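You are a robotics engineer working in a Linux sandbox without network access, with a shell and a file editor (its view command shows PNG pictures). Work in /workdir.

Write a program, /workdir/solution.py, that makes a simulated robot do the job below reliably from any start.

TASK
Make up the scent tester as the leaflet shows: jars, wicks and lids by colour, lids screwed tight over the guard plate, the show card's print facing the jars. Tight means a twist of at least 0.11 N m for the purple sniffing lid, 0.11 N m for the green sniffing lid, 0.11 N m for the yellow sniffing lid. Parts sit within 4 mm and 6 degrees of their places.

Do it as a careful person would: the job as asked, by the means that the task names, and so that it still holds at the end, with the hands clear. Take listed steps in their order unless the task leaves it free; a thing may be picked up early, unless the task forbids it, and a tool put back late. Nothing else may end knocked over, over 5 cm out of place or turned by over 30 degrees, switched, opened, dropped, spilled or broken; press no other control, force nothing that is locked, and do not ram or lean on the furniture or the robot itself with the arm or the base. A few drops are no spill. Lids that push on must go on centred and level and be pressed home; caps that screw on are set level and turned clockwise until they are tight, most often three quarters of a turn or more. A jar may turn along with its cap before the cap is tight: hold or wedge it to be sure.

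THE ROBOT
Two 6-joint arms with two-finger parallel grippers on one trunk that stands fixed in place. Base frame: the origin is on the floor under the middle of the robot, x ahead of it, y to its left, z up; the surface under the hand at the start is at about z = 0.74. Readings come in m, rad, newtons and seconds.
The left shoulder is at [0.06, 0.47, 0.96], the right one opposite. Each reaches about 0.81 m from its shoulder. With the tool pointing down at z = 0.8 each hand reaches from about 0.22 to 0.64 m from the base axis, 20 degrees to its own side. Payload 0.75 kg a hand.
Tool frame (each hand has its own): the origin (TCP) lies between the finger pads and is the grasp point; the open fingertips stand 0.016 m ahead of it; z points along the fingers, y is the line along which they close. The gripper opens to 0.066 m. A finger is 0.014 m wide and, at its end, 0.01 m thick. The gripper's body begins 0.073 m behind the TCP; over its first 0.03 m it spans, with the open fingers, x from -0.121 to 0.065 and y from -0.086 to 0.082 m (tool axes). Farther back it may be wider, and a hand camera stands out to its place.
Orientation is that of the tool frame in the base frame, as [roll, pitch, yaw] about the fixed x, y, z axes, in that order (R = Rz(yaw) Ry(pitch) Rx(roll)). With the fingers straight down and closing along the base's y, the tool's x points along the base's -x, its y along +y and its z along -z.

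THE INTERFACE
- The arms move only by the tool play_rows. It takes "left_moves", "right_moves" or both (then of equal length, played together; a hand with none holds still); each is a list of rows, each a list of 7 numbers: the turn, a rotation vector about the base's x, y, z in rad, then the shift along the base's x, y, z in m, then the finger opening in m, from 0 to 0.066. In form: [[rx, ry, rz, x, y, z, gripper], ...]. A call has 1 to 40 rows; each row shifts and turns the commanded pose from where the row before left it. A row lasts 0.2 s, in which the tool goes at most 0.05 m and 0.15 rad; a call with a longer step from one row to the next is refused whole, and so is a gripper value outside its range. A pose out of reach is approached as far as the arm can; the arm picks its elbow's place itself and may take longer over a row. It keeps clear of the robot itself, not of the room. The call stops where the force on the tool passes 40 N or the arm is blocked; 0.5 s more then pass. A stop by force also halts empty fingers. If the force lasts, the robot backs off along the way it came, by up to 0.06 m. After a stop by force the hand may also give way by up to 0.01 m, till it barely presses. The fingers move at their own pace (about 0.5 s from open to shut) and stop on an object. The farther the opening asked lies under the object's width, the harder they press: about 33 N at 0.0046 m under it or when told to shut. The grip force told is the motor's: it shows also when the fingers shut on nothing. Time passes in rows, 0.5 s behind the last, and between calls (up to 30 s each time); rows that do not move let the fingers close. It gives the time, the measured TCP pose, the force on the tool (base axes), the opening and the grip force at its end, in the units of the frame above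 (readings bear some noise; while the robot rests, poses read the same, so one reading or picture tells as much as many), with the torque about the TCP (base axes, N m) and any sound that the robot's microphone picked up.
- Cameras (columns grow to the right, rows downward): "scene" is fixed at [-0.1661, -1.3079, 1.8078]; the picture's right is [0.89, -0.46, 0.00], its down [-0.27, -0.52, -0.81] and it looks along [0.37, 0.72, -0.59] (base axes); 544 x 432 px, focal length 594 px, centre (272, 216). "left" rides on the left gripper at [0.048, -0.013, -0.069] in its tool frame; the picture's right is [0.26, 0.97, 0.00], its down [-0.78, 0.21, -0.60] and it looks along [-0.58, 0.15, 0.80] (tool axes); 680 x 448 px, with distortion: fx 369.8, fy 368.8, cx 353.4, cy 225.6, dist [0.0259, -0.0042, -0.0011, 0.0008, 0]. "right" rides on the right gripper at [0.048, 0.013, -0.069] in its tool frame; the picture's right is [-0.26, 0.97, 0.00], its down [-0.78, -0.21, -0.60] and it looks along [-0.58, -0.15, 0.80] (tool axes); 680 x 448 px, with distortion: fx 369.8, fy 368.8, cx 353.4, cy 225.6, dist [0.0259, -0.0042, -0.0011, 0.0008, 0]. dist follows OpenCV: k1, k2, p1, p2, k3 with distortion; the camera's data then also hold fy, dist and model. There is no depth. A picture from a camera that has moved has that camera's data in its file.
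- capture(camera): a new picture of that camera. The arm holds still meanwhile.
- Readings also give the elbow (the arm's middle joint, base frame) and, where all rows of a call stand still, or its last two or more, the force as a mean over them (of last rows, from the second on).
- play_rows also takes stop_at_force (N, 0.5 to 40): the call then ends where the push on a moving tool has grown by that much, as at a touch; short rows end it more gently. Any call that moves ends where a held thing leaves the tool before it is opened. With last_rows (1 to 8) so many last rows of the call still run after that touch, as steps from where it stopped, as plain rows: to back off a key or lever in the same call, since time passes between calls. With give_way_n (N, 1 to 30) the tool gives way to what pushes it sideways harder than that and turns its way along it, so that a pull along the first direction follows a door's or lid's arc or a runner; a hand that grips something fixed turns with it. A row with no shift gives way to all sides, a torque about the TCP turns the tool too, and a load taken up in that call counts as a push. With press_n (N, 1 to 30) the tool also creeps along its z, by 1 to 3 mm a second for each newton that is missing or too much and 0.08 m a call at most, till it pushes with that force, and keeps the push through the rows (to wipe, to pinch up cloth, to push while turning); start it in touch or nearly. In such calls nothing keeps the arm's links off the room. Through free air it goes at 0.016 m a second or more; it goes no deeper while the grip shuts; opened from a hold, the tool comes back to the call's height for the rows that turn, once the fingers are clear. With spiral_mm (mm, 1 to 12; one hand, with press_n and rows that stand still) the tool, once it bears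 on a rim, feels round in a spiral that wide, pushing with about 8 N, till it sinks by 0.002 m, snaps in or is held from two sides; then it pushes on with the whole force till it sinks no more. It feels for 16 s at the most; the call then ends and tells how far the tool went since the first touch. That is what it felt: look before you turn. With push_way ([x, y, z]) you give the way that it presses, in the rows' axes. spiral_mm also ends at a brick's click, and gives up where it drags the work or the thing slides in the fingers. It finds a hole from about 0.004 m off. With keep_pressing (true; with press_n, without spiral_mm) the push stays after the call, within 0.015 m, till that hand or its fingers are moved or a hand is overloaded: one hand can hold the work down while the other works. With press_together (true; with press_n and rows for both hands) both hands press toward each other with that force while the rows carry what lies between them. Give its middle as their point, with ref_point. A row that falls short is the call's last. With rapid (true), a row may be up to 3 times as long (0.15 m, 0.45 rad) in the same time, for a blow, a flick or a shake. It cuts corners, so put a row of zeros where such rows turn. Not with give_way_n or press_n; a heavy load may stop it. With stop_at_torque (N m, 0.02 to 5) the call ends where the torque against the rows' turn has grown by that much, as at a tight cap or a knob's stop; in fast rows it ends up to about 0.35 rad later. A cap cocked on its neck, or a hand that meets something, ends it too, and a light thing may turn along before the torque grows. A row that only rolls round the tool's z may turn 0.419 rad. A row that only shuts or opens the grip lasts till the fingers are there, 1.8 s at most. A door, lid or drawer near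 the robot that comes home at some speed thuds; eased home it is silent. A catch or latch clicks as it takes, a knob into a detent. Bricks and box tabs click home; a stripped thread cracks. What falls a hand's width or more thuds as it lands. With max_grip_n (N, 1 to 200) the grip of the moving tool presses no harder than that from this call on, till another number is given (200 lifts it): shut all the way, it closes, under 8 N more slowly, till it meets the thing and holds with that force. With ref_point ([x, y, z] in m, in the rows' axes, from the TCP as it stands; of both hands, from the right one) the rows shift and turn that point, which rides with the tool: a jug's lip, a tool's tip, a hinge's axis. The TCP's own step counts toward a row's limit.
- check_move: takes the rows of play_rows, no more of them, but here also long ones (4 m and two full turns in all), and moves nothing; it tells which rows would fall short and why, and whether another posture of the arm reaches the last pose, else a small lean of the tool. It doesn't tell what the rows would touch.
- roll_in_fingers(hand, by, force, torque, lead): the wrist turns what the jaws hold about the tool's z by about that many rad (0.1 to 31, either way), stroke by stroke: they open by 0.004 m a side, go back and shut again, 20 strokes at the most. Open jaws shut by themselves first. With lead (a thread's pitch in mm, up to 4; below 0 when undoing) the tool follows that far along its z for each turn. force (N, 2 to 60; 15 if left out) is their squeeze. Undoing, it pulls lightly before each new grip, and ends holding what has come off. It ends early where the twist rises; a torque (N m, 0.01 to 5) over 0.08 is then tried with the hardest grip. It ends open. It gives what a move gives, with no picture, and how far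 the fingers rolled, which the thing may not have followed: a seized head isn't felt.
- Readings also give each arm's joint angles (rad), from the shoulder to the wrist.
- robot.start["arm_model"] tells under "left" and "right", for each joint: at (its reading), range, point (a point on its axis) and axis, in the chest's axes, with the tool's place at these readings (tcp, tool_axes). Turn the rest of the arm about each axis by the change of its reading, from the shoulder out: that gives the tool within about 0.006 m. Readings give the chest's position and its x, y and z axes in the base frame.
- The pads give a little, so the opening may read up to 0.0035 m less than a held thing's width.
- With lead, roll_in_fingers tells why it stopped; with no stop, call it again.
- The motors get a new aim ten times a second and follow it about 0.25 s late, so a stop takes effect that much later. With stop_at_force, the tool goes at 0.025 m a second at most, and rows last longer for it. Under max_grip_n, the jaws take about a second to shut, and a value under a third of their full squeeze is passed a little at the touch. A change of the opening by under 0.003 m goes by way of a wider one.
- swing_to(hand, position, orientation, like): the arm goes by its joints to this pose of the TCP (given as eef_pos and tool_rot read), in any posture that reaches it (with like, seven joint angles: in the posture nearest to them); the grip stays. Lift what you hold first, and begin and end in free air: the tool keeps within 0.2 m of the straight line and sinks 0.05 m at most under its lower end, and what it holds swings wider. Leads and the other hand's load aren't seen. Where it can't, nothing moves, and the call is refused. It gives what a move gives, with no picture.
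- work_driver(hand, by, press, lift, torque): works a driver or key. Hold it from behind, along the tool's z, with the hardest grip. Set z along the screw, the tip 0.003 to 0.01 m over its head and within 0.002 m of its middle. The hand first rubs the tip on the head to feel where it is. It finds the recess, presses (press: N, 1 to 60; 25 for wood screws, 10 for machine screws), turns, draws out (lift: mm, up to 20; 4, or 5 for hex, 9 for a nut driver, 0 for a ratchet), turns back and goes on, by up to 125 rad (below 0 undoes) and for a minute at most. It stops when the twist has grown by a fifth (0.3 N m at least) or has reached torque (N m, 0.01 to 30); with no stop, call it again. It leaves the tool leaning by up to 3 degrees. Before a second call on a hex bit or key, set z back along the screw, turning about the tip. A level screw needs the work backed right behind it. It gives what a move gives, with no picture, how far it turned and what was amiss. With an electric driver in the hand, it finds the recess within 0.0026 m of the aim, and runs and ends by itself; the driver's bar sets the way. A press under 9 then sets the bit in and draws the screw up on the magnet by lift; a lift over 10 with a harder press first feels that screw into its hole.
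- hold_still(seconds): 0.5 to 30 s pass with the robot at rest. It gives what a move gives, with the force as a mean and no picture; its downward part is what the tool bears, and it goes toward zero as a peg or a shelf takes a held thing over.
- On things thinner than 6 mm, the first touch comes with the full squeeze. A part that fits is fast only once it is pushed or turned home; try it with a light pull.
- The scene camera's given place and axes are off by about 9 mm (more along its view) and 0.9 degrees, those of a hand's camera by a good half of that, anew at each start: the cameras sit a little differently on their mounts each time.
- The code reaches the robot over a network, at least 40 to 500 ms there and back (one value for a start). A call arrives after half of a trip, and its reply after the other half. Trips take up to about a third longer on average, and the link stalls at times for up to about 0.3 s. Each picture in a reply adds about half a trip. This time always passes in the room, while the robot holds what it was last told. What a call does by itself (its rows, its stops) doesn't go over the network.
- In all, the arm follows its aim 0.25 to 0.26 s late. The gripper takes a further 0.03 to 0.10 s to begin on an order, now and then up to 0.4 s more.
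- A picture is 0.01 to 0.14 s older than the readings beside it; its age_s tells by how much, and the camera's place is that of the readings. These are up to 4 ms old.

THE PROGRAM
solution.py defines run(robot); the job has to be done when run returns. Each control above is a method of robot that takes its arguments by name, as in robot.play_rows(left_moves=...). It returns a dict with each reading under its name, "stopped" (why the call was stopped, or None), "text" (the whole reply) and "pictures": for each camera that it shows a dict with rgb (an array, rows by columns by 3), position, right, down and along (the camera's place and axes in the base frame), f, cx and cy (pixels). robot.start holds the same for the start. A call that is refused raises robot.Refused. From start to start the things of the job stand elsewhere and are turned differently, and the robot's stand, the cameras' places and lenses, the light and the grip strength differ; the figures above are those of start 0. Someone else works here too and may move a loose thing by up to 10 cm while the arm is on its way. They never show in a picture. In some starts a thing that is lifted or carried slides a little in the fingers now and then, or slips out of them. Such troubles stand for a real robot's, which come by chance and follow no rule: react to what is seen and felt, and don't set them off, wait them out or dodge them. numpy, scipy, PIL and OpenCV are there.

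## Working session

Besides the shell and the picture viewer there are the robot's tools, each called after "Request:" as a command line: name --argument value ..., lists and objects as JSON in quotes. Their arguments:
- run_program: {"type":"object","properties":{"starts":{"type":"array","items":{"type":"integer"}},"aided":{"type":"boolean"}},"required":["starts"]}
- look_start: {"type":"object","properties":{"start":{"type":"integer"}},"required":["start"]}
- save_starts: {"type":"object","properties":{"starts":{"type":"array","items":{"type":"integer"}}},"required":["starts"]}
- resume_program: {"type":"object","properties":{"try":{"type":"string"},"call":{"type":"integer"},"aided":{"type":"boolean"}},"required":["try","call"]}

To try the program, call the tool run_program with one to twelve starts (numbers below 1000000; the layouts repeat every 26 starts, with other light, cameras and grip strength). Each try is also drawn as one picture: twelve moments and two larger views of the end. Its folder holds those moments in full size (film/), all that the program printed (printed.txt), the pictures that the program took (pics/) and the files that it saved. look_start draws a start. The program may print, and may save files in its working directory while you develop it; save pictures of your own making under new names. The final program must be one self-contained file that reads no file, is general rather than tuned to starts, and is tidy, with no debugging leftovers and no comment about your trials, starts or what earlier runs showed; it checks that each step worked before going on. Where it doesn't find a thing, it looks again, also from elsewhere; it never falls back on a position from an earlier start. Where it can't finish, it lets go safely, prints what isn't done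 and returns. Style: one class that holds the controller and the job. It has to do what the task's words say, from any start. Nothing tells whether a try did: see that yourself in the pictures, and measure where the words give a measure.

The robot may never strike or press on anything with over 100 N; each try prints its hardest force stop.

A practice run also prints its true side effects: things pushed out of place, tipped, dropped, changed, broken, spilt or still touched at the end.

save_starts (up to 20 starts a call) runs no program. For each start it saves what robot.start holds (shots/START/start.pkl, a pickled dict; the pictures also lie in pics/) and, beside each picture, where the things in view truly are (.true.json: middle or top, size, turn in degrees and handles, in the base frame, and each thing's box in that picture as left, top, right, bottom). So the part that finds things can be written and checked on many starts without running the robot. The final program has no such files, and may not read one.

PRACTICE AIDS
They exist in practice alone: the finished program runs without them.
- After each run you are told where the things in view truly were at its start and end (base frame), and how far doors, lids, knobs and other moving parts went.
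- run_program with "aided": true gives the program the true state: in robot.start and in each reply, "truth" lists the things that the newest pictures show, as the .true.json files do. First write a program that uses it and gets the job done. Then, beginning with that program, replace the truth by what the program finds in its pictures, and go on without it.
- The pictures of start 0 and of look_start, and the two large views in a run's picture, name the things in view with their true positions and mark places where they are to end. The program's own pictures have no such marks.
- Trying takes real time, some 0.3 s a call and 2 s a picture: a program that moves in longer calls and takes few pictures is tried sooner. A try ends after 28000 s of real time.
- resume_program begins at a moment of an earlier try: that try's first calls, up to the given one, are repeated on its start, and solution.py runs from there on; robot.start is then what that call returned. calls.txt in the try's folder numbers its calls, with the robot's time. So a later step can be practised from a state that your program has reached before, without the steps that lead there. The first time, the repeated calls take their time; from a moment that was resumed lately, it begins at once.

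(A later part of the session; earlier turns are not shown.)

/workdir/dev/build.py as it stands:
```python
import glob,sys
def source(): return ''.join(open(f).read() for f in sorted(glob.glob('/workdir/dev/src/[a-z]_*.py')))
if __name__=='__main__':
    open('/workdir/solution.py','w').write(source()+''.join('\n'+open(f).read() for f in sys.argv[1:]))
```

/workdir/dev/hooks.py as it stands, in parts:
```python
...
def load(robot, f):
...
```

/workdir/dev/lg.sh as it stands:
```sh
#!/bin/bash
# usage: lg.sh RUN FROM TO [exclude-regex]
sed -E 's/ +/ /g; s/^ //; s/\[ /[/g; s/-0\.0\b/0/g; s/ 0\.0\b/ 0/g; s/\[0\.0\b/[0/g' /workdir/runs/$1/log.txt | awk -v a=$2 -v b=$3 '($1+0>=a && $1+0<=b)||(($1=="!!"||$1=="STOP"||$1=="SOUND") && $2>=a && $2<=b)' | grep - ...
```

Request:
run_program --starts '[26,27,28,30,31,34,38,41,43,46,47,51]' --aided true

```text
start 26: the program ran to its end; ended at 1135 s after 615 calls; force stops 0; side effects: none; picture: runs/030_start26/film.png
truly, at the start (base frame, m): tester base middle [0.45, -0.097, 0.754], turned -103.0 degrees; purple scent jar middle [0.62, 0.035, 0.77], turned 151.0 degrees; purple scent wick middle [0.658, 0.201, 0.762], turned -153.0 degrees; green scent jar middle [0.417, 0.098, 0.77], turned 68.0 degrees; green scent wick middle [0.693, 0.093, 0.762], turned -21.0 degrees; yellow scent jar middle [0.499, 0.128, 0.77], turned 97.0 degrees; yellow scent wick middle [0.486, 0.188, 0.762], turned 163.0 degrees; guard plate middle [0.623, -0.122, 0.747], turned -72.0 degrees; teal show card middle [0.625, -0.375, 0.801], turned -106.0 degrees; purple sniffing lid middle [0.481, -0.365, 0.748], turned 87.0 degrees; green sniffing lid middle [0.472, -0.256, 0.748], turned 76.0 degrees; yellow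 sniffing lid middle [0.366, -0.322, 0.748], turned 116.0 degrees; card holder middle [0.626, -0.375, 0.752], turned -106.0 degrees; small left-foot grey bear slipper middle [0.387, 0.361, 0.773], turned -88.0 degrees
truly, at the end (base frame, m): tester base middle [0.45, -0.097, 0.754], turned -103.0 degrees; purple scent jar middle [0.455, -0.031, 0.782], turned 166.0 degrees; green scent jar middle [0.441, -0.095, 0.782], turned 76.0 degrees; yellow scent jar middle [0.426, -0.159, 0.782], turned 76.0 degrees; guard plate middle [0.44, -0.094, 0.792], turned -103.0 degrees; teal show card middle [0.509, -0.11, 0.807], turned -103.0 degrees; purple sniffing lid middle [0.455, -0.031, 0.809], turned 134.0 degrees; green sniffing lid middle [0.441, -0.095, 0.809], turned 108.0 degrees; yellow sniffing lid middle [0.426, -0.159, 0.809], turned 134.0 degrees; grey size ticket middle [0.577, 0.355, 0.767], turned -90.0 degrees; deep shelf board middle [0.397, -0.738, 0.753], turned -90.0 degrees; ticket holder middle [0.595, 0.355, 0.75], turned -90.0 degrees; pink size ticket middle [0.613, 0.355, 0.767], turned -90.0 degrees
The scent tester is made up.
615 calls 133 pics cpu 132

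start 27: the program ran to its end; ended at 1064 s after 507 calls; force stops 0; side effects: none; picture: runs/030_start27/film.png
truly, at the start (base frame, m): tester base middle [0.417, 0.061, 0.754], turned -87.0 degrees; purple scent jar middle [0.627, 0.214, 0.77], turned -129.0 degrees; purple scent wick middle [0.534, 0.261, 0.762], turned 129.0 degrees; green scent jar middle [0.339, 0.272, 0.77], turned 177.0 degrees; green scent wick middle [0.536, 0.344, 0.762], turned 124.0 degrees; yellow scent jar middle [0.471, 0.219, 0.77], turned -62.0 degrees; yellow scent wick middle [0.412, 0.244, 0.762], turned 55.0 degrees; guard plate middle [0.607, 0.04, 0.747], turned -70.0 degrees; teal show card middle [0.601, -0.172, 0.801], turned -81.0 degrees; purple sniffing lid middle [0.429, -0.255, 0.748], turned -12.0 degrees; green sniffing lid middle [0.478, -0.131, 0.748], turned 36.0 degrees; yellow sniffing lid middle [0.361, -0.145, 0.748], turned 22.0 degrees; small left-foot grey bear slipper middle [0.387, 0.511, 0.773], turned -88.0 degrees; card holder middle [0.602, -0.172, 0.752], turned -81.0 degrees
truly, at the end (base frame, m): tester base middle [0.417, 0.061, 0.754], turned -87.0 degrees; purple scent jar middle [0.403, 0.127, 0.782], turned -177.0 degrees; green scent jar middle [0.407, 0.061, 0.782], turned 93.0 degrees; yellow scent jar middle [0.411, -0.005, 0.782], turned -88.0 degrees; guard plate middle [0.408, 0.062, 0.792], turned -87.0 degrees; teal show card middle [0.476, 0.065, 0.807], turned -87.0 degrees; purple sniffing lid middle [0.403, 0.127, 0.809], turned 120.0 degrees; green sniffing lid middle [0.407, 0.061, 0.809], turned 81.0 degrees; yellow sniffing lid middle [0.411, -0.005, 0.809], turned 44.0 degrees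; deep shelf board middle [0.396, -0.588, 0.753], turned -90.0 degrees; shallow shelf board middle [0.531, -0.588, 0.753], turned -90.0 degrees; ticket holder middle [0.595, 0.505, 0.75], turned -90.0 degrees
Hitch: the card won't go into its place.
The scent tester is made up.
507 calls 113 pics cpu 82

start 28: the program ran to its end; ended at 1023 s after 543 calls; force stops 0; side effects: none; picture: runs/030_start28/film.png
truly, at the start (base frame, m): tester base middle [0.457, 0.034, 0.754], turned -83.0 degrees; purple scent jar middle [0.517, 0.242, 0.77], turned -95.0 degrees; purple scent wick middle [0.419, 0.359, 0.762], turned 108.0 degrees; green scent jar middle [0.398, 0.303, 0.77], turned -12.0 degrees; green scent wick middle [0.595, 0.307, 0.762], turned 28.0 degrees; yellow scent jar middle [0.481, 0.183, 0.77], turned -177.0 degrees; yellow scent wick middle [0.46, 0.356, 0.762], turned -68.0 degrees; guard plate middle [0.656, 0.058, 0.747], turned 95.0 degrees; teal show card middle [0.632, -0.231, 0.801], turned -111.0 degrees; purple sniffing lid middle [0.418, -0.292, 0.748], turned 6.0 degrees; green sniffing lid middle [0.46, -0.178, 0.748], turned 73.0 degrees; yellow sniffing lid middle [0.376, -0.168, 0.748], turned 112.0 degrees; card holder middle [0.633, -0.232, 0.752], turned -111.0 degrees; small left-foot grey bear slipper middle [0.387, 0.511, 0.773], turned -88.0 degrees
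truly, at the end (base frame, m): tester base middle [0.457, 0.034, 0.754], turned -84.0 degrees; purple scent jar middle [0.439, 0.098, 0.782], turned -84.0 degrees; green scent jar middle [0.446, 0.033, 0.782], turned -84.0 degrees; yellow scent jar middle [0.454, -0.033, 0.782], turned 95.0 degrees; guard plate middle [0.446, 0.034, 0.792], turned 97.0 degrees; teal show card middle [0.512, 0.04, 0.807], turned -84.0 degrees; purple sniffing lid middle [0.439, 0.098, 0.809], turned 127.0 degrees; green sniffing lid middle [0.446, 0.033, 0.809], turned 147.0 degrees; yellow sniffing lid middle [0.454, -0.033, 0.809], turned 132.0 degrees; deep shelf board middle [0.396, -0.588, 0.753], turned -90.0 degrees; purple size ticket middle [0.541, 0.505, 0.767], turned -90.0 degrees; shallow shelf board middle [0.531, -0.588, 0.753], turned -90.0 degrees; grey size ticket middle [0.577, 0.505, 0.767], turned -90.0 degrees
The scent tester is made up.
543 calls 122 pics cpu 102

start 30: the program ran to its end; ended at 1201 s after 664 calls; force stops 0; side effects: none; picture: runs/030_start30/film.png
truly, at the start (base frame, m): tester base middle [0.448, -0.035, 0.754], turned 85.0 degrees; purple scent jar middle [0.659, 0.216, 0.77], turned 54.0 degrees; purple scent wick middle [0.591, 0.175, 0.762], turned -137.0 degrees; green scent jar middle [0.373, 0.125, 0.77], turned 0.0 degrees; green scent wick middle [0.501, 0.242, 0.762], turned 113.0 degrees; yellow scent jar middle [0.666, 0.12, 0.77], turned -14.0 degrees; yellow scent wick middle [0.337, 0.189, 0.762], turned -122.0 degrees; guard plate middle [0.59, -0.008, 0.747], turned -86.0 degrees; teal show card middle [0.659, -0.226, 0.801], turned -89.0 degrees; purple sniffing lid middle [0.368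, -0.308, 0.748], turned 87.0 degrees; green sniffing lid middle [0.366, -0.196, 0.748], turned 127.0 degrees; yellow sniffing lid middle [0.525, -0.238, 0.748], turned -63.0 degrees; small left-foot grey bear slipper middle [0.387, 0.461, 0.773], turned -88.0 degrees; grey size ticket middle [0.577, 0.455, 0.767], turned -90.0 degrees; pink size ticket middle [0.613, 0.455, 0.767], turned -90.0 degrees; ticket holder middle [0.595, 0.455, 0.75], turned -90.0 degrees
truly, at the end (base frame, m): tester base middle [0.448, -0.035, 0.754], turned 85.0 degrees; purple scent jar middle [0.452, -0.102, 0.782], turned -5.0 degrees; guard plate middle [0.458, -0.037, 0.792], turned -95.0 degrees; teal show card middle [0.388, -0.03, 0.807], turned 85.0 degrees; purple sniffing lid middle [0.452, -0.102, 0.809], turned 130.0 degrees; green sniffing lid middle [0.458, -0.036, 0.809], turned 173.0 degrees; small left-foot grey bear slipper middle [0.387, 0.461, 0.773], turned -88.0 degrees; small right-foot purple rabbit slipper middle [0.388, 0.558, 0.768], turned 85.0 degrees; deep shelf board middle [0.396, -0.638, 0.753], turned -90.0 degrees; ticket holder middle [0.595, 0.455, 0.75], turned -90.0 degrees; shallow shelf board middle [0.531, -0.638, 0.753], turned -90.0 degrees
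Hitch: the plate won't go into its place.
Hitch: the left hand doesn't get to where it should.
Hitch: the green lid isn't where it was.
Hitch: the right hand doesn't get to where it should.
Hitch: the card isn't where it was.
The scent tester is made up.
664 calls 138 pics cpu 113

start 31: the program ran to its end; ended at 1239 s after 639 calls; force stops 0; side effects: none; picture: runs/030_start31/film.png
truly, at the start (base frame, m): tester base middle [0.501, -0.092, 0.754], turned 178.0 degrees; purple scent jar middle [0.673, 0.085, 0.77], turned 76.0 degrees; purple scent wick middle [0.576, 0.174, 0.762], turned 62.0 degrees; green scent jar middle [0.452, 0.106, 0.77], turned -156.0 degrees; green scent wick middle [0.673, 0.159, 0.762], turned 64.0 degrees; yellow scent jar middle [0.546, 0.081, 0.77], turned -143.0 degrees; yellow scent wick middle [0.479, 0.167, 0.762], turned 37.0 degrees; guard plate middle [0.679, -0.161, 0.747], turned -102.0 degrees; teal show card middle [0.687, -0.372, 0.801], turned -88.0 degrees; purple sniffing lid middle [0.526, -0.365, 0.748], turned -124.0 degrees; green sniffing lid middle [0.553, -0.254, 0.748], turned -75.0 degrees; yellow sniffing lid middle [0.469, -0.291, 0.748], turned 78.0 degrees
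truly, at the end (base frame, m): tester base middle [0.5, -0.094, 0.754], turned 176.0 degrees; purple scent jar middle [0.566, -0.088, 0.782], turned 86.0 degrees; green scent jar middle [0.5, -0.084, 0.782], turned 175.0 degrees; yellow scent jar middle [0.435, -0.08, 0.782], turned 175.0 degrees; guard plate middle [0.5, -0.084, 0.792], turned 176.0 degrees; teal show card middle [0.496, -0.151, 0.807], turned 176.0 degrees; purple sniffing lid middle [0.566, -0.088, 0.809], turned -18.0 degrees; green sniffing lid middle [0.5, -0.084, 0.809], turned -51.0 degrees; yellow sniffing lid middle [0.435, -0.08, 0.809], turned 107.0 degrees
Hitch: the left arm was stopped: stopped in row 5 (left hand): the held thing left the tool; the commanded pose is now the measured one.
Hitch: the base isn't where it was.
The scent tester is made up.
639 calls 139 pics cpu 122

start 34: the program ran to its end; ended at 1137 s after 578 calls; force stops 0; side effects: none; picture: runs/030_start34/film.png
truly, at the start (base frame, m): tester base middle [0.465, -0.058, 0.754], turned -72.0 degrees; purple scent jar middle [0.667, 0.096, 0.77], turned -46.0 degrees; purple scent wick middle [0.659, 0.157, 0.762], turned 37.0 degrees; green scent jar middle [0.437, 0.14, 0.77], turned -36.0 degrees; green scent wick middle [0.568, 0.209, 0.762], turned -90.0 degrees; yellow scent jar middle [0.551, 0.137, 0.77], turned -74.0 degrees; yellow scent wick middle [0.43, 0.256, 0.762], turned 84.0 degrees; guard plate middle [0.654, -0.056, 0.747], turned 74.0 degrees; teal show card middle [0.638, -0.276, 0.801], turned -79.0 degrees; purple sniffing lid middle [0.539, -0.339, 0.748], turned -72.0 degrees; green sniffing lid middle [0.51, -0.251, 0.748], turned -175.0 degrees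; yellow sniffing lid middle [0.441, -0.295, 0.748], turned 105.0 degrees; small left-foot grey bear slipper middle [0.437, 0.411, 0.773], turned -88.0 degrees; purple size ticket middle [0.591, 0.405, 0.767], turned -90.0 degrees; card holder middle [0.639, -0.275, 0.752], turned -79.0 degrees; grey size ticket middle [0.627, 0.405, 0.767], turned -90.0 degrees
truly, at the end (base frame, m): tester base middle [0.465, -0.058, 0.754], turned -72.0 degrees; purple scent jar middle [0.435, 0.002, 0.782], turned -72.0 degrees; green scent jar middle [0.455, -0.061, 0.782], turned 17.0 degrees; yellow scent jar middle [0.475, -0.124, 0.782], turned -74.0 degrees; guard plate middle [0.455, -0.062, 0.792], turned 108.0 degrees; teal show card middle [0.518, -0.04, 0.807], turned -72.0 degrees; purple sniffing lid middle [0.435, 0.002, 0.809], turned 14.0 degrees; green sniffing lid middle [0.455, -0.061, 0.809], turned -133.0 degrees; yellow sniffing lid middle [0.475, -0.124, 0.809], turned 134.0 degrees; small left-foot grey bear slipper middle [0.437, 0.411, 0.773], turned -88.0 degrees; small right-foot purple rabbit slipper middle [0.438, 0.508, 0.768], turned 85.0 degrees; purple size ticket middle [0.591, 0.405, 0.767], turned -90.0 degrees; deep shelf board middle [0.446, -0.688, 0.753], turned -90.0 degrees
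The scent tester is made up.
578 calls 127 pics cpu 123

start 38: the program ran to its end; ended at 1171 s after 560 calls; force stops 0; side effects: none; picture: runs/030_start38/film.png
truly, at the start (base frame, m): tester base middle [0.48, -0.02, 0.754], turned -90.0 degrees; purple scent jar middle [0.622, 0.124, 0.77], turned -18.0 degrees; purple scent wick middle [0.565, 0.198, 0.762], turned -21.0 degrees; green scent jar middle [0.372, 0.12, 0.77], turned -150.0 degrees; green scent wick middle [0.546, 0.25, 0.762], turned -68.0 degrees; yellow scent jar middle [0.504, 0.166, 0.77], turned 167.0 degrees; yellow scent wick middle [0.392, 0.206, 0.762], turned -21.0 degrees; guard plate middle [0.615, -0.016, 0.747], turned -80.0 degrees; teal show card middle [0.588, -0.24, 0.801], turned -78.0 degrees; purple sniffing lid middle [0.459, -0.261, 0.748], turned 29.0 degrees; green sniffing lid middle [0.464, -0.175, 0.748], turned 110.0 degrees; yellow sniffing lid middle [0.381, -0.253, 0.748], turned 148.0 degrees; card holder middle [0.589, -0.24, 0.752], turned -78.0 degrees; small left-foot grey bear slipper middle [0.387, 0.461, 0.773], turned -88.0 degrees
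truly, at the end (base frame, m): tester base middle [0.48, -0.02, 0.754], turned -90.0 degrees; purple scent jar middle [0.47, 0.046, 0.782], turned 0.0 degrees; green scent jar middle [0.47, -0.02, 0.782], turned -90.0 degrees; yellow scent jar middle [0.47, -0.086, 0.782], turned 89.0 degrees; guard plate middle [0.47, -0.019, 0.792], turned -90.0 degrees; teal show card middle [0.536, -0.02, 0.807], turned -90.0 degrees; purple sniffing lid middle [0.47, 0.046, 0.809], turned 128.0 degrees; green sniffing lid middle [0.47, -0.02, 0.809], turned 116.0 degrees; yellow sniffing lid middle [0.47, -0.086, 0.809], turned 167.0 degrees; small left-foot grey bear slipper middle [0.387, 0.461, 0.773], turned -88.0 degrees; small right-foot purple rabbit slipper middle [0.388, 0.558, 0.768], turned 85.0 degrees; deep shelf board middle [0.396, -0.638, 0.753], turned -90.0 degrees; purple size ticket middle [0.541, 0.455, 0.767], turned -90.0 degrees; grey size ticket middle [0.577, 0.455, 0.767], turned -90.0 degrees; ticket holder middle [0.595, 0.455, 0.75], turned -90.0 degrees; pink size ticket middle [0.613, 0.455, 0.767], turned -90.0 degrees
The scent tester is made up.
560 calls 124 pics cpu 109

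start 41: the program ran to its end; ended at 362 s after 167 calls; force stops 0; side effects: none; picture: runs/030_start41/film.png
truly, at the start (base frame, m): tester base middle [0.389, 0.073, 0.754], turned -91.0 degrees; purple scent jar middle [0.614, 0.212, 0.77], turned -110.0 degrees; purple scent wick middle [0.632, 0.295, 0.762], turned 73.0 degrees; green scent jar middle [0.421, 0.279, 0.77], turned -178.0 degrees; green scent wick middle [0.723, 0.284, 0.762], turned 109.0 degrees; yellow scent jar middle [0.507, 0.206, 0.77], turned -130.0 degrees; yellow scent wick middle [0.477, 0.325, 0.762], turned -105.0 degrees; guard plate middle [0.604, 0.071, 0.747], turned 108.0 degrees; teal show card middle [0.577, -0.214, 0.801], turned -92.0 degrees; purple sniffing lid middle [0.483, -0.206, 0.748], turned 108.0 degrees; green sniffing lid middle [0.511, -0.045, 0.748], turned 82.0 degrees; yellow sniffing lid middle [0.391, -0.178, 0.748], turned -103.0 degrees; small left-foot grey bear slipper middle [0.387, 0.511, 0.773], turned -88.0 degrees; purple size ticket middle [0.541, 0.505, 0.767], turned -90.0 degrees; grey size ticket middle [0.577, 0.505, 0.767], turned -90.0 degrees; pink size ticket middle [0.613, 0.505, 0.767], turned -90.0 degrees
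truly, at the end (base frame, m): tester base middle [0.389, 0.073, 0.754], turned -91.0 degrees; purple scent jar middle [0.381, 0.138, 0.782], turned 179.0 degrees; purple scent wick middle [0.632, 0.295, 0.762], turned 73.0 degrees; green scent jar middle [0.332, 0.342, 0.76], turned -72.0 degrees; green scent wick middle [0.723, 0.284, 0.762], turned 109.0 degrees; yellow scent jar middle [0.507, 0.206, 0.77], turned -130.0 degrees; yellow scent wick middle [0.477, 0.325, 0.762], turned -105.0 degrees; guard plate middle [0.604, 0.071, 0.747], turned 108.0 degrees; teal show card middle [0.577, -0.214, 0.801], turned -92.0 degrees; purple sniffing lid middle [0.483, -0.206, 0.748], turned 108.0 degrees; green sniffing lid middle [0.511, -0.045, 0.748], turned 82.0 degrees; yellow sniffing lid middle [0.391, -0.178, 0.748], turned -103.0 degrees; small left-foot grey bear slipper middle [0.387, 0.511, 0.773], turned -88.0 degrees; deep shelf board middle [0.396, -0.588, 0.753], turned -90.0 degrees; small right-foot purple rabbit slipper middle [0.388, 0.608, 0.768], turned 85.0 degrees; purple size ticket middle [0.541, 0.505, 0.767], turned -90.0 degrees
Hitch: the left arm was stopped: stopped in row 10 (left hand): the held thing left the tool; the commanded pose is now the measured one.
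Hitch: the left arm doesn't follow its way.
Hitch: the left arm doesn't follow its way.
Hitch: the left arm doesn't follow its way.
Hitch: the left arm doesn't follow its way.
Hitch: the left arm doesn't follow its way.
Hitch: the left arm doesn't follow its way.
Hitch: the left arm doesn't follow its way.
Hitch: the left arm doesn't follow its way.
Hitch: the left arm doesn't follow its way.
Not done: green jar, yellow jar, purple wick, green wick, yellow wick, plate, purple lid, green lid, yellow lid, card.
167 calls 41 pics cpu 61

start 43: the program ran to its end; ended at 2760 s after 1071 calls; force stops 0; side effects: none; picture: runs/030_start43/film.png
truly, at the start (base frame, m): tester base middle [0.454, -0.048, 0.754], turned 3.0 degrees; purple scent jar middle [0.722, 0.148, 0.77], turned 27.0 degrees; purple scent wick middle [0.387, 0.225, 0.762], turned 100.0 degrees; green scent jar middle [0.473, 0.075, 0.77], turned 125.0 degrees; green scent wick middle [0.642, 0.192, 0.762], turned -117.0 degrees; yellow scent jar middle [0.446, 0.164, 0.77], turned -8.0 degrees; yellow scent wick middle [0.532, 0.177, 0.762], turned 78.0 degrees; guard plate middle [0.617, -0.012, 0.747], turned -87.0 degrees; teal show card middle [0.618, -0.23, 0.801], turned -88.0 degrees; purple sniffing lid middle [0.387, -0.294, 0.748], turned -1.0 degrees; green sniffing lid middle [0.511, -0.241, 0.748], turned 50.0 degrees; yellow sniffing lid middle [0.355, -0.224, 0.748], turned 14.0 degrees; card holder middle [0.619, -0.23, 0.752], turned -88.0 degrees
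truly, at the end (base frame, m): tester base middle [0.454, -0.048, 0.754], turned 3.0 degrees; green scent jar middle [0.455, -0.058, 0.782], turned 93.0 degrees; yellow scent jar middle [0.521, -0.055, 0.782], turned -177.0 degrees; guard plate middle [0.455, -0.057, 0.792], turned 3.0 degrees; teal show card middle [0.41, -0.162, 0.757], turned -2.0 degrees; purple sniffing lid middle [0.389, -0.061, 0.809], turned 48.0 degrees; green sniffing lid middle [0.455, -0.058, 0.809], turned 55.0 degrees; yellow sniffing lid middle [0.521, -0.055, 0.809], turned 114.0 degrees; small left-foot grey bear slipper middle [0.387, 0.461, 0.773], turned -88.0 degrees; small right-foot purple rabbit slipper middle [0.387, 0.558, 0.768], turned 85.0 degrees; deep shelf board middle [0.396, -0.638, 0.753], turned -90.0 degrees; purple size ticket middle [0.541, 0.455, 0.767], turned -90.0 degrees; grey size ticket middle [0.577, 0.455, 0.767], turned -90.0 degrees; ticket holder middle [0.595, 0.455, 0.75], turned -90.0 degrees; pink size ticket middle [0.613, 0.455, 0.767], turned -90.0 degrees; shallow shelf board middle [0.531, -0.638, 0.753], turned -90.0 degrees
Hitch: the green jar isn't where it was.
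Hitch: the right arm was stopped: stopped in row 29 (right hand): the held thing left the tool; the commanded pose is now the measured one.
Hitch: the card is nowhere to be seen.
Hitch: the card is nowhere to be seen.
Hitch: the card is nowhere to be seen.
Hitch: the card is nowhere to be seen.
Hitch: the card is nowhere to be seen.
Hitch: the card is nowhere to be seen.
Hitch: the card is nowhere to be seen.
Hitch: the card is nowhere to be seen.
Hitch: the card is nowhere to be seen.
Not done: card.
1071 calls 336 pics cpu 539

start 46: the program ran to its end; ended at 1062 s after 570 calls; force stops 0; side effects: none; picture: runs/030_start46/film.png
truly, at the start (base frame, m): tester base middle [0.471, -0.078, 0.754], turned -93.0 degrees; purple scent jar middle [0.567, 0.152, 0.77], turned -77.0 degrees; purple scent wick middle [0.456, 0.196, 0.762], turned -168.0 degrees; green scent jar middle [0.478, 0.084, 0.77], turned 45.0 degrees; green scent wick middle [0.594, 0.043, 0.762], turned 175.0 degrees; yellow scent jar middle [0.56, 0.091, 0.77], turned 173.0 degrees; yellow scent wick middle [0.363, 0.041, 0.762], turned -21.0 degrees; guard plate middle [0.616, -0.085, 0.747], turned 104.0 degrees; teal show card middle [0.582, -0.401, 0.801], turned -112.0 degrees; purple sniffing lid middle [0.42, -0.261, 0.748], turned -180.0 degrees; green sniffing lid middle [0.549, -0.235, 0.748], turned 8.0 degrees; yellow sniffing lid middle [0.345, -0.097, 0.748], turned -110.0 degrees; long carton tray middle [0.387, 0.7, 0.753], turned -90.0 degrees; small right-foot purple rabbit slipper middle [0.388, 0.458, 0.768], turned 85.0 degrees; card holder middle [0.583, -0.401, 0.752], turned -112.0 degrees; small left-foot grey bear slipper middle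 [0.387, 0.361, 0.773], turned -88.0 degrees
truly, at the end (base frame, m): tester base middle [0.471, -0.078, 0.754], turned -93.0 degrees; purple scent jar middle [0.465, -0.012, 0.782], turned -94.0 degrees; green scent jar middle [0.461, -0.078, 0.782], turned -5.0 degrees; yellow scent jar middle [0.457, -0.144, 0.782], turned 85.0 degrees; guard plate middle [0.462, -0.077, 0.792], turned -93.0 degrees; teal show card middle [0.531, -0.081, 0.807], turned -93.0 degrees; purple sniffing lid middle [0.465, -0.012, 0.809], turned 134.0 degrees; green sniffing lid middle [0.461, -0.078, 0.809], turned 43.0 degrees; yellow sniffing lid middle [0.457, -0.144, 0.809], turned -112.0 degrees; small right-foot purple rabbit slipper middle [0.388, 0.458, 0.768], turned 85.0 degrees; small left-foot grey bear slipper middle [0.387, 0.361, 0.773], turned -88.0 degrees; purple size ticket middle [0.541, 0.355, 0.767], turned -90.0 degrees; long carton tray middle [0.387, 0.7, 0.753], turned -90.0 degrees; grey size ticket middle [0.577, 0.355, 0.767], turned -90.0 degrees; card holder middle [0.58, -0.401, 0.752], turned -112.0 degrees; deep shelf board middle [0.396, -0.738, 0.753], turned -90.0 degrees
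The scent tester is made up.
570 calls 127 pics cpu 126

start 47: the program ran to its end; ended at 1287 s after 602 calls; force stops 0; side effects: none; picture: runs/030_start47/film.png
truly, at the start (base frame, m): tester base middle [0.479, 0.005, 0.754], turned -94.0 degrees; purple scent jar middle [0.592, 0.163, 0.77], turned -160.0 degrees; purple scent wick middle [0.508, 0.185, 0.762], turned 90.0 degrees; green scent jar middle [0.352, 0.063, 0.77], turned 149.0 degrees; green scent wick middle [0.651, 0.185, 0.762], turned 18.0 degrees; yellow scent jar middle [0.45, 0.184, 0.77], turned -121.0 degrees; yellow scent wick middle [0.45, 0.262, 0.762], turned 37.0 degrees; guard plate middle [0.614, -0.041, 0.747], turned -86.0 degrees; teal show card middle [0.591, -0.279, 0.801], turned -91.0 degrees; purple sniffing lid middle [0.456, -0.304, 0.748], turned 177.0 degrees; green sniffing lid middle [0.53, -0.141, 0.748], turned 94.0 degrees; yellow sniffing lid middle [0.444, -0.149, 0.748], turned -148.0 degrees; small left-foot grey bear slipper middle [0.387, 0.461, 0.773], turned -88.0 degrees; card holder middle [0.592, -0.279, 0.752], turned -91.0 degrees
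truly, at the end (base frame, m): tester base middle [0.479, 0.005, 0.754], turned -94.0 degrees; purple scent jar middle [0.474, 0.072, 0.782], turned -94.0 degrees; green scent jar middle [0.469, 0.006, 0.782], turned 86.0 degrees; yellow scent jar middle [0.464, -0.06, 0.782], turned 84.0 degrees; guard plate middle [0.469, 0.007, 0.792], turned -95.0 degrees; teal show card middle [0.539, 0.001, 0.807], turned -94.0 degrees; purple sniffing lid middle [0.474, 0.072, 0.809], turned -60.0 degrees; green sniffing lid middle [0.469, 0.006, 0.809], turned 148.0 degrees; yellow sniffing lid middle [0.464, -0.06, 0.809], turned -133.0 degrees; small left-foot grey bear slipper middle [0.387, 0.461, 0.773], turned -88.0 degrees; small right-foot purple rabbit slipper middle [0.388, 0.558, 0.768], turned 85.0 degrees; deep shelf board middle [0.396, -0.638, 0.753], turned -90.0 degrees; purple size ticket middle [0.541, 0.455, 0.767], turned -90.0 degrees; grey size ticket middle [0.577, 0.455, 0.767], turned -90.0 degrees; ticket holder middle [0.595, 0.455, 0.75], turned -90.0 degrees; shallow shelf board middle [0.531, -0.638, 0.753], turned -90.0 degrees
The scent tester is made up.
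602 calls 121 pics cpu 109

start 51: the program ran to its end; ended at 2524 s after 970 calls; force stops 1, the hardest at 41 N; side effects: none; picture: runs/030_start51/film.png
truly, at the start (base frame, m): tester base middle [0.444, -0.094, 0.754], turned -43.0 degrees; purple scent jar middle [0.655, 0.038, 0.77], turned 160.0 degrees; purple scent wick middle [0.514, 0.126, 0.762], turned 74.0 degrees; green scent jar middle [0.432, 0.089, 0.77], turned -169.0 degrees; green scent wick middle [0.559, 0.191, 0.762], turned 178.0 degrees; yellow scent jar middle [0.589, 0.071, 0.77], turned -98.0 degrees; yellow scent wick middle [0.331, 0.159, 0.762], turned -91.0 degrees; guard plate middle [0.612, -0.127, 0.747], turned -97.0 degrees; teal show card middle [0.626, -0.344, 0.801], turned -75.0 degrees; purple sniffing lid middle [0.415, -0.297, 0.748], turned -76.0 degrees; green sniffing lid middle [0.512, -0.286, 0.748], turned -94.0 degrees; yellow sniffing lid middle [0.352, -0.28, 0.748], turned 108.0 degrees; small left-foot grey bear slipper middle [0.387, 0.361, 0.773], turned -88.0 degrees; purple size ticket middle [0.541, 0.355, 0.767], turned -90.0 degrees; small right-foot purple rabbit slipper middle [0.387, 0.458, 0.768], turned 85.0 degrees; grey size ticket middle [0.577, 0.355, 0.767], turned -90.0 degrees
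truly, at the end (base frame, m): tester base middle [0.444, -0.094, 0.754], turned -43.0 degrees; green scent jar middle [0.437, -0.101, 0.782], turned 135.0 degrees; yellow scent jar middle [0.485, -0.147, 0.782], turned -135.0 degrees; guard plate middle [0.437, -0.101, 0.792], turned 136.0 degrees; teal show card middle [0.569, 0.212, 0.741], turned -32.0 degrees; purple sniffing lid middle [0.39, -0.056, 0.809], turned -34.0 degrees; yellow sniffing lid middle [0.485, -0.147, 0.809], turned 119.0 degrees; small right-foot purple rabbit slipper middle [0.387, 0.458, 0.768], turned 85.0 degrees; small left-foot grey bear slipper middle [0.387, 0.361, 0.773], turned -88.0 degrees; purple size ticket middle [0.541, 0.355, 0.767], turned -90.0 degrees; grey size ticket middle [0.577, 0.355, 0.767], turned -90.0 degrees; long carton tray middle [0.387, 0.7, 0.753], turned -90.0 degrees; ticket holder middle [0.595, 0.355, 0.75], turned -90.0 degrees; pink size ticket middle [0.613, 0.355, 0.767], turned -90.0 degrees; deep shelf board middle [0.397, -0.738, 0.753], turned -90.0 degrees
Hitch: the card isn't where it was.
Hitch: the card won't go into its place.
Hitch: the left arm was stopped: stopped in row 8 (left hand): the force on the tool passed its limit at 41 N (the readings are from after the stop); the commanded pose is now the measured one.
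Hitch: the card isn't where it was.
Hitch: the card is nowhere to be seen.
Hitch: the card is nowhere to be seen.
Hitch: the card is nowhere to be seen.
Hitch: the card is nowhere to be seen.
Hitch: the card is nowhere to be seen.
Hitch: the card is nowhere to be seen.
Not done: card.
970 calls 290 pics cpu 394
```

```bash
cd /workdir/dev; ./lg.sh 030_start41 70 140 'see_base|solve' | cut -c1-170| head -70; sed -n '88,112p' /workdir/runs/030_start41/calls.txt | cut -c1-220
```

```text
70 p28 settle r[0 0.4 -0.3] t[-0.4 -0.5 -0.5]
71 p29 sight base share 0.96 met 183 n1 r[-0.1 0.1 0.1] t[0.1 0 0.2]
71 p29 measure_held purple jar share 0.98 met 105 n2 r[0.3 0.1 0.5] t[0.1 0 0]
71 p29 settle r[-0.2 0.4 0.4] t[-0.3 -0.6 -0.3]
72 p29 slide r[0 0 0.2] t[-0.4 0.3 0.5] Fz 2
72 p29 sink purple jar to -6 True n=0 (0.4 -0.3 -6.5)
73 p29 slide r[0.1 0 -0.1] t[-0.6 0.3 0] Fz 3
73 p29 sink purple jar to -10 True n=0 (0.6 -0.3 -10.0)
74 p29 slide r[0.1 0.1 0.1] t[-0.7 0.4 -1.9] Fz 9
74 p29 sink purple jar to -18 True n=0 (0.7 -0.5 -16.4)
74 p29 lower purple jar True -0.1
76 p29 fingers 55.0 -> 54.7 0.1N
78 p29 fingers 66.0 -> 66.0 0.0N
79 p30 sight base share 0.99 met 375 n1 r[0 0 0] t[-0.1 0.1 -0.3]
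79 p30 advance CK purple jar done True cpu 45
79 p30 plan ======== green jar left cost 1.0 direct tilt 0 w 40 sq True
80 p30 travel left r[0.1 0.4 -0.2] t[0.4 -0.6 -0.2] q[0.46 0.41 1.82 0.04 0.95 0.53]
81 p31 sight green jar share 0.89 met 112 n1 r[0 0 0] t[-0.2 -0.1 -0.5]
82 p31 slide r[0.3 0.4 -0.1] t[-1.5 0.6 -0.6] Fz 3
83 p31 settle r[0.2 0.2 -0.1] t[-1.0 0.4 -1.4]
84 p32 sight green jar share 0.86 met 112 n1 r[0 -0.1 0.1] t[0.3 0.1 -0.1]
85 p32 slide r[0 0 0] t[-0.7 0.6 0.8] Fz 3
85 p32 settle r[0 0 0] t[-0.7 0.6 -0.2]
86 p32 fingers 0 -> 38.9 23.4N
87 p32 slide r[0 -0.1 -0.1] t[0.9 -0.4 0.7] Fz -6
88 p33 measure_held green jar share 0.99 met 96 n1 r[-0.5 -0.2 0.4] t[0.6 0.7 0.1]
88 p33 advance CK green jar done False cpu 46
88 p33 plan ======== green jar left cost 0.8 direct held
STOP 89 in row 10 (left hand): the held thing left the tool; the commanded pose is now the measured one
90 p33 anchor left True [0.43 0.20 -0.71 -0.10 0.57 -1.50]
!! 90 play the left arm was stopped: stopped in row 10 (left hand): the held thing left the tool; the commanded pose is now the measured one [green ja
92 p33 fingers 16.2 -> 15.9 0.2N
94 p33 fingers 66.0 -> 65.9 0.0N
94 p33 recover ok
95 p33 travel left r[0.3 -0.1 0.1] t[0.5 0.1 0.4] q[1.01 0.31 1.36 -0.00 1.42 0.45]
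97 p34 travel left r[-0.1 0.2 -0.2] t[0.3 0.9 -0.4] q[0.70 0.14 1.51 0.10 1.60 0.64]
99 p35 travel left r[-0.3 0 0.3] t[-0.3 -1.3 0.4] q[0.63 0.48 1.11 0.06 1.44 -0.14]
101 p36 travel left r[0.2 0 0.1] t[0.4 0.4 0.4] q[0.73 0.69 0.75 -0.10 1.69 1.25]
103 p37 travel left r[-0.1 0.2 0.1] t[-0.9 0.5 -1.4] q[0.24 -0.53 2.20 0.05 1.51 0.27]
104 p37 travel right r[0.6 -0.2 0.4] t[-0.4 0.5 2.2] q[0.93 0.12 1.65 -0.09 1.31 0.31]
106 p38 travel right r[0 -0.3 0.1] t[0 0.2 0.3] q[0.54 0.00 1.72 -0.01 1.54 0.41]
108 p39 travel right r[0.2 0 -0.2] t[0.3 0.4 1.4] q[0.53 0.35 1.34 -0.01 1.33 -0.32]
110 p40 travel right r[0.1 -0.2 0.1] t[1.0 0.2 1.5] q[0.63 0.45 1.19 -0.19 1.46 1.11]
111 p41 locate green jar 0.8471337579617835 [368.03 354.16 760.04] -162 up 0
111 p41 advance CK green jar done False cpu 56
111 p41 plan ======== green jar left cost 4.6 direct tilt 45 w 40 sq True
112 p41 travel right r[0.1 0.1 0] t[-0.5 -0.3 1.5] q[0.28 -0.54 2.21 -0.06 1.48 0.25]
114 p41 anchor left True [-1.05 -1.10 -0.09 0.98 -0.26 -3.56]
!! 114 follow the left arm doesn't follow its way [base 0.90/1193][card 0.78/732]
116 p41 fingers 66.0 -> 65.9 0.0N
118 p41 fingers 66.0 -> 65.9 0.0N
118 p41 recover ok
118 p41 plan ======== green jar left cost 4.6 direct tilt 45 w 40 sq True
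120 p41 anchor left True [-0.04 -0.36 -0.36 -1.17 1.51 -1.40]
!! 120 follow the left arm doesn't follow its way [base 0.90/1193][card 0.78/732]
122 p41 fingers 66.0 -> 65.9 0.1N
124 p41 fingers 66.0 -> 65.9 0.0N
124 p41 recover ok
124 p41 plan ======== green jar left cost 4.6 direct tilt 45 w 40 sq True
126 p41 anchor left True [2.18 0.13 -1.69 -0.60 3.56 3.15]
!! 126 follow the left arm doesn't follow its way [base 0.90/1193][card 0.78/732]
128 p41 fingers 66.0 -> 65.9 0.1N
130 p41 fingers 66.0 -> 65.9 0.0N
130 p41 recover ok
130 p41 plan ======== green jar left cost 4.6 direct tilt 45 w 40 sq True
132 p41 anchor left True [0.05 -0.32 -3.17 1.82 2.90 -5.10]
!! 132 follow the left arm doesn't follow its way [base 0.90/1193][card 0.78/732]
134 p41 fingers 66.0 -> 65.9 0.0N
136 p41 fingers 66.0 -> 65.9 0.1N
136 p41 recover ok
88 224.5 s capture
89 227.6 s play_rows
90 228.6 s swing_to
91 229.7 s play_rows
92 231.1 s play_rows
93 233.4 s play_rows
94 235.0 s play_rows
95 237.5 s play_rows
96 237.8 s capture
97 240.1 s play_rows
98 240.3 s capture
99 243.1 s play_rows
100 243.3 s capture
101 246.8 s play_rows
102 247.1 s capture
103 250.8 s play_rows
104 253.8 s play_rows
105 254.0 s capture
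106 256.5 s play_rows
107 256.8 s capture
108 259.5 s play_rows
109 259.8 s capture
110 263.3 s play_rows
111 263.5 s capture
112 276.2 s play_rows
```

View /workdir/runs/030_start41/film.png

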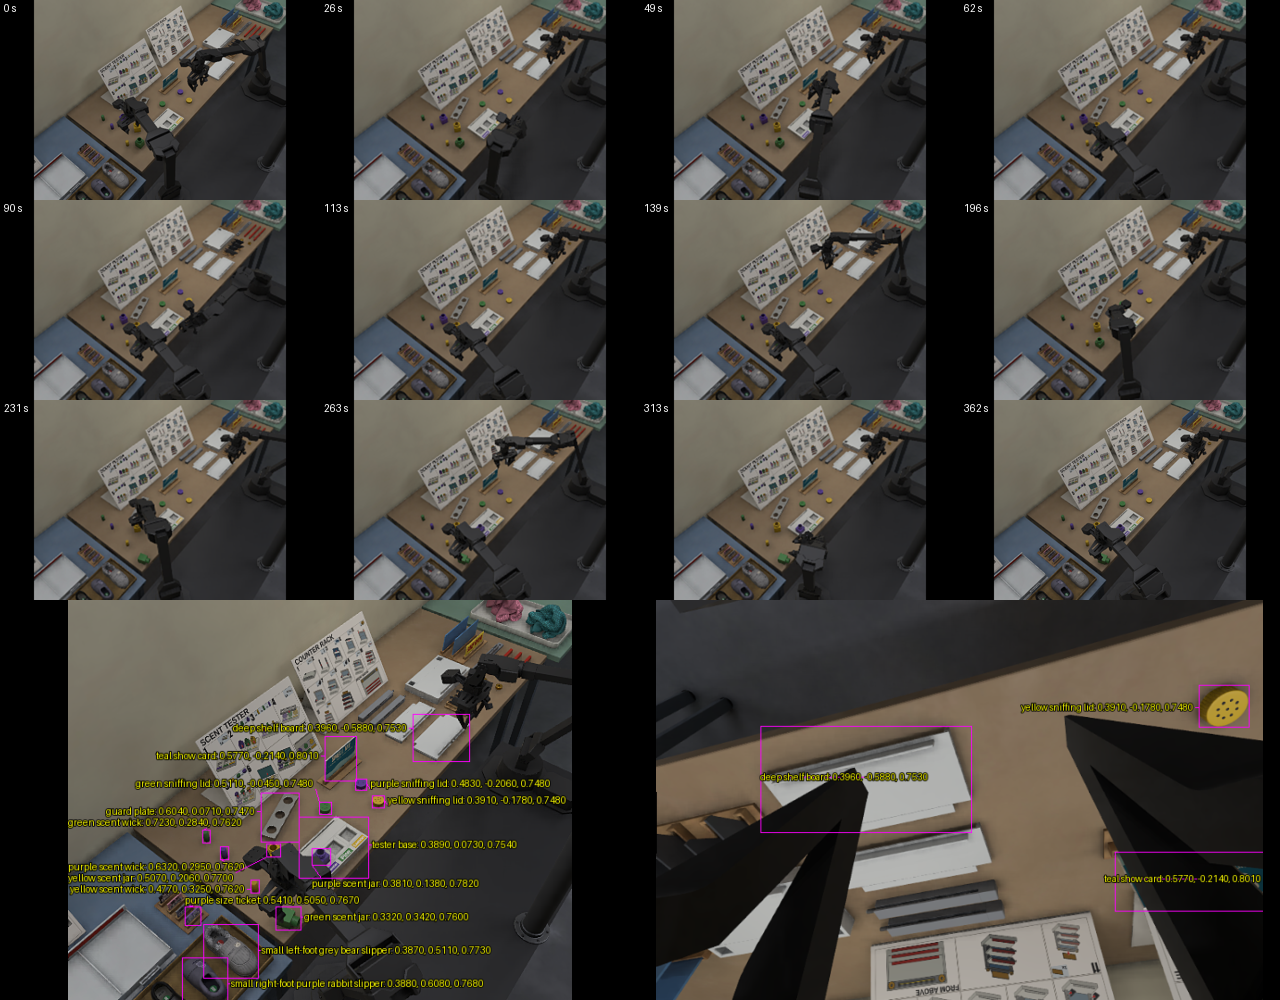

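```bash
cd /workdir/dev; cat rv.py | head -60; python3 - <<'E'
import pickle,numpy as np
np.set_printoptions(linewidth=200,precision=2,suppress=True)
P=pickle.load(open('/workdir/runs/030_start41/plays.pkl','rb'))
for p in P:
    if 108<=p[0]<=128: print(p[0],p[1],p[2],p[3],p[6:] )
E
./lg.sh 030_start41 112 170 | grep -E 'anchor|travel' | head -20
```

```text
import build,pickle,glob,sys,time
exec(build.source())
np.set_printoptions(linewidth=200,formatter={'float':lambda v:'%6.2f'%v})
def st(v): return 'r[%5.1f %5.1f %5.1f] t[%6.1f %6.1f %6.1f]' % (*(v[:3] / DEG), *(v[3:] / MM))
THINGS=make_things()
def state(arms,poses,seats):
    j=ScentTester.__new__(ScentTester); j.things={n:Record(**vars(t)) for n,t in THINGS.items()}
    for n,t in j.things.items(): t.pose=poses.get(n); t.seat=seats.get(n)
    j.parts=[t for t in j.things.values() if t.grasps]; j.base=j.things['base']
    j.unsurveyed=False; j.calibrated=any(a.get("calibrated",poses.get("card") is not None) for a in arms.values()); j.arms={h:Record(**a) for h,a in arms.items()}
    for a in j.arms.values(): a.held=j.things[a.held] if a.held else None
    return j
def ck(run,tag):
    c=pickle.load(open('/workdir/runs/%s/ck_%s.pkl'%(run,tag),'rb')); j=state(c['arms'],c['poses'],c['seats']); j.table_top=c.get('table_top'); return j
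def view(run,p):
    d=pickle.load(open('/workdir/runs/%s/v/%03d.pkl'%(run,p),'rb')); j=state(d['arms'],d['poses'],d['seats'])
    F=[f for f in sorted(glob.glob('/workdir/runs/%s/pics/*.png'%run),key=lambda f:int(f.split('/')[-1].split('_')[0])) if '/000_' not in f]
    N=len(glob.glob('/workdir/runs/%s/v/*.pkl'%run))
    w=Record(hand=d['hand'],raw=cv2.imread(F[len(F)-N+p-1])[...,::-1].copy(),joints=d['joints'],distortion=d['distortion'],focal=d['focal'],centre=d['centre']); j.develop(w); return j,w
def draw(j,w,fits=(),z=2,names=()):
    im=cv2.resize((255*np.clip(w.rgb[...,::-1]/230,0,1)**.7).astype(np.uint8),None,fx=z,fy=z,interpolation=cv2.INTER_CUBIC)
    for c in cv2.findContours(cv2.resize((w.open>.5).astype(np.uint8),None,fx=z,fy=z),cv2.RETR_LIST,cv2.CHAIN_APPROX_NONE)[0]: cv2.polylines(im,[c],True,(255,200,0),1)
    dot=lambda u,c:cv2.circle(im,tuple(int(16*((a+.5)*z-.5)) for a in u),20,c,-1,cv2.LINE_AA,4)
    for t,f in list(fits)+[(j.things[n],None) for n in names]:
        P=t.pose if f is None else f.pose; i=j.visible_edges(t,P,w)[0]; ok=set()
        if f is not None and f.expected:
            k=0
            for tr in f.traces:
                if tr[0] is w: ok=set(tr[4][abs(f.miss[k:k+len(tr[4])])<1])
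                k+=len(tr[4])
        for a,u in zip(i,pixels_of(w,P,t.shape.edges.point[i])): dot(u,(0,255,0) if a in ok else (0,0,255))
    return im
def auto(run,p,z=2,crop=None,extra=()):
    j,w=view(run,p); fits=[]; h=w.hand
    for a in j.arms.values():
        if a.held: fits.append((a.held,j.fit(a.held,[w],a.held.pose,IN_FINGERS*(1 if a is j.arms[h] else 2),j.tool(h if a is j.arms[h] else OTHER[h])@shift(z=PINCH))))
    for n in ['base']+list(extra):
        if j.things[n].pose is not None: fits.append((j.things[n],j.fit(j.things[n],[w],j.things[n].pose,NEAR)))
    print(run,p,[(t.name,round(f.share,2),f.met) for t,f in fits]); im=draw(j,w,fits,z)
    return im if crop is None else im[crop[2]*z:crop[3]*z,crop[0]*z:crop[1]*z]
def sheet(ims,cols=2):
    ims=ims+[0*ims[0]]*(-len(ims)%cols); cv2.imwrite('/tmp/o.png',np.vstack([np.hstack(ims[i:i+cols]) for i in range(0,len(ims),cols)]))
108 right [ 0.52  0.35  1.32 -0.01  1.32 -0.32] [ 0.53  0.35  1.34 -0.01  1.33 -0.32] (array([ 0.53,  0.35,  1.34, -0.01,  1.33, -0.32]), True, 2)
110 right [ 0.63  0.44  1.17 -0.19  1.47  1.11] [ 0.63  0.45  1.19 -0.19  1.46  1.11] (array([ 0.63,  0.45,  1.18, -0.19,  1.46,  1.1 ]), True, 2)
112 right [ 0.28 -0.56  2.21 -0.05  1.49  0.24] [ 0.28 -0.54  2.21 -0.06  1.48  0.25] (array([ 0.28, -0.54,  2.21, -0.05,  1.49,  0.24]), True, 2)
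113 left [ 0.96  0.22  2.62 -1.49  0.78 -0.43] [ 0.89  0.15  2.58 -1.37  0.84 -0.37] ()
115 left [ 0.9   0.14  2.57 -1.37  0.84 -0.36] [ 0.89  0.15  2.58 -1.37  0.84 -0.36] ()
117 left [ 0.99 -0.06  2.55 -1.12  0.94 -0.62] [ 0.98 -0.04  2.56 -1.12  0.93 -0.63] (array([ 0.98, -0.05,  2.56, -1.13,  0.94, -0.61]), True, 4)
119 left [ 0.96  0.22  2.62 -1.49  0.78 -0.42] [ 0.97  0.07  2.59 -1.28  0.86 -0.53] ()
121 left [ 0.97  0.06  2.58 -1.28  0.86 -0.53] [ 0.97  0.07  2.59 -1.29  0.86 -0.52] ()
123 left [ 1.06 -0.14  2.55 -1.06  0.99 -0.77] [ 1.06 -0.12  2.56 -1.05  0.98 -0.77] (array([ 1.06, -0.12,  2.56, -1.06,  0.99, -0.76]), True, 4)
125 left [ 0.96  0.22  2.62 -1.49  0.78 -0.42] [ 1.01  0.04  2.59 -1.26  0.88 -0.59] ()
127 left [ 1.01  0.04  2.59 -1.26  0.88 -0.6 ] [ 1.01  0.04  2.59 -1.27  0.88 -0.59] ()
112 p41 travel right r[0.1 0.1 0] t[-0.5 -0.3 1.5] q[0.28 -0.54 2.21 -0.06 1.48 0.25]
114 p41 anchor left True [-1.05 -1.10 -0.09 0.98 -0.26 -3.56]
120 p41 anchor left True [-0.04 -0.36 -0.36 -1.17 1.51 -1.40]
126 p41 anchor left True [2.18 0.13 -1.69 -0.60 3.56 3.15]
132 p41 anchor left True [0.05 -0.32 -3.17 1.82 2.90 -5.10]
138 p41 anchor left True [2.61 0.28 0.01 -4.84 0.99 2.84]
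144 p41 anchor left True [0.31 -4.49 1.23 1.34 0.13 -7.06]
150 p41 anchor left True [0.33 -3.05 -1.17 -0.38 0.43 -2.70]
156 p41 anchor left True [1.26 -1.09 0.17 -0.52 1.92 -2.92]
162 p41 anchor left True [1.15 -1.05 -0.72 -2.40 2.16 1.50]
167 p41 travel left r[-0.2 0 -0.2] t[0.2 -0.6 -0.2] q[0.24 -0.54 2.20 0.04 1.51 0.27]
```

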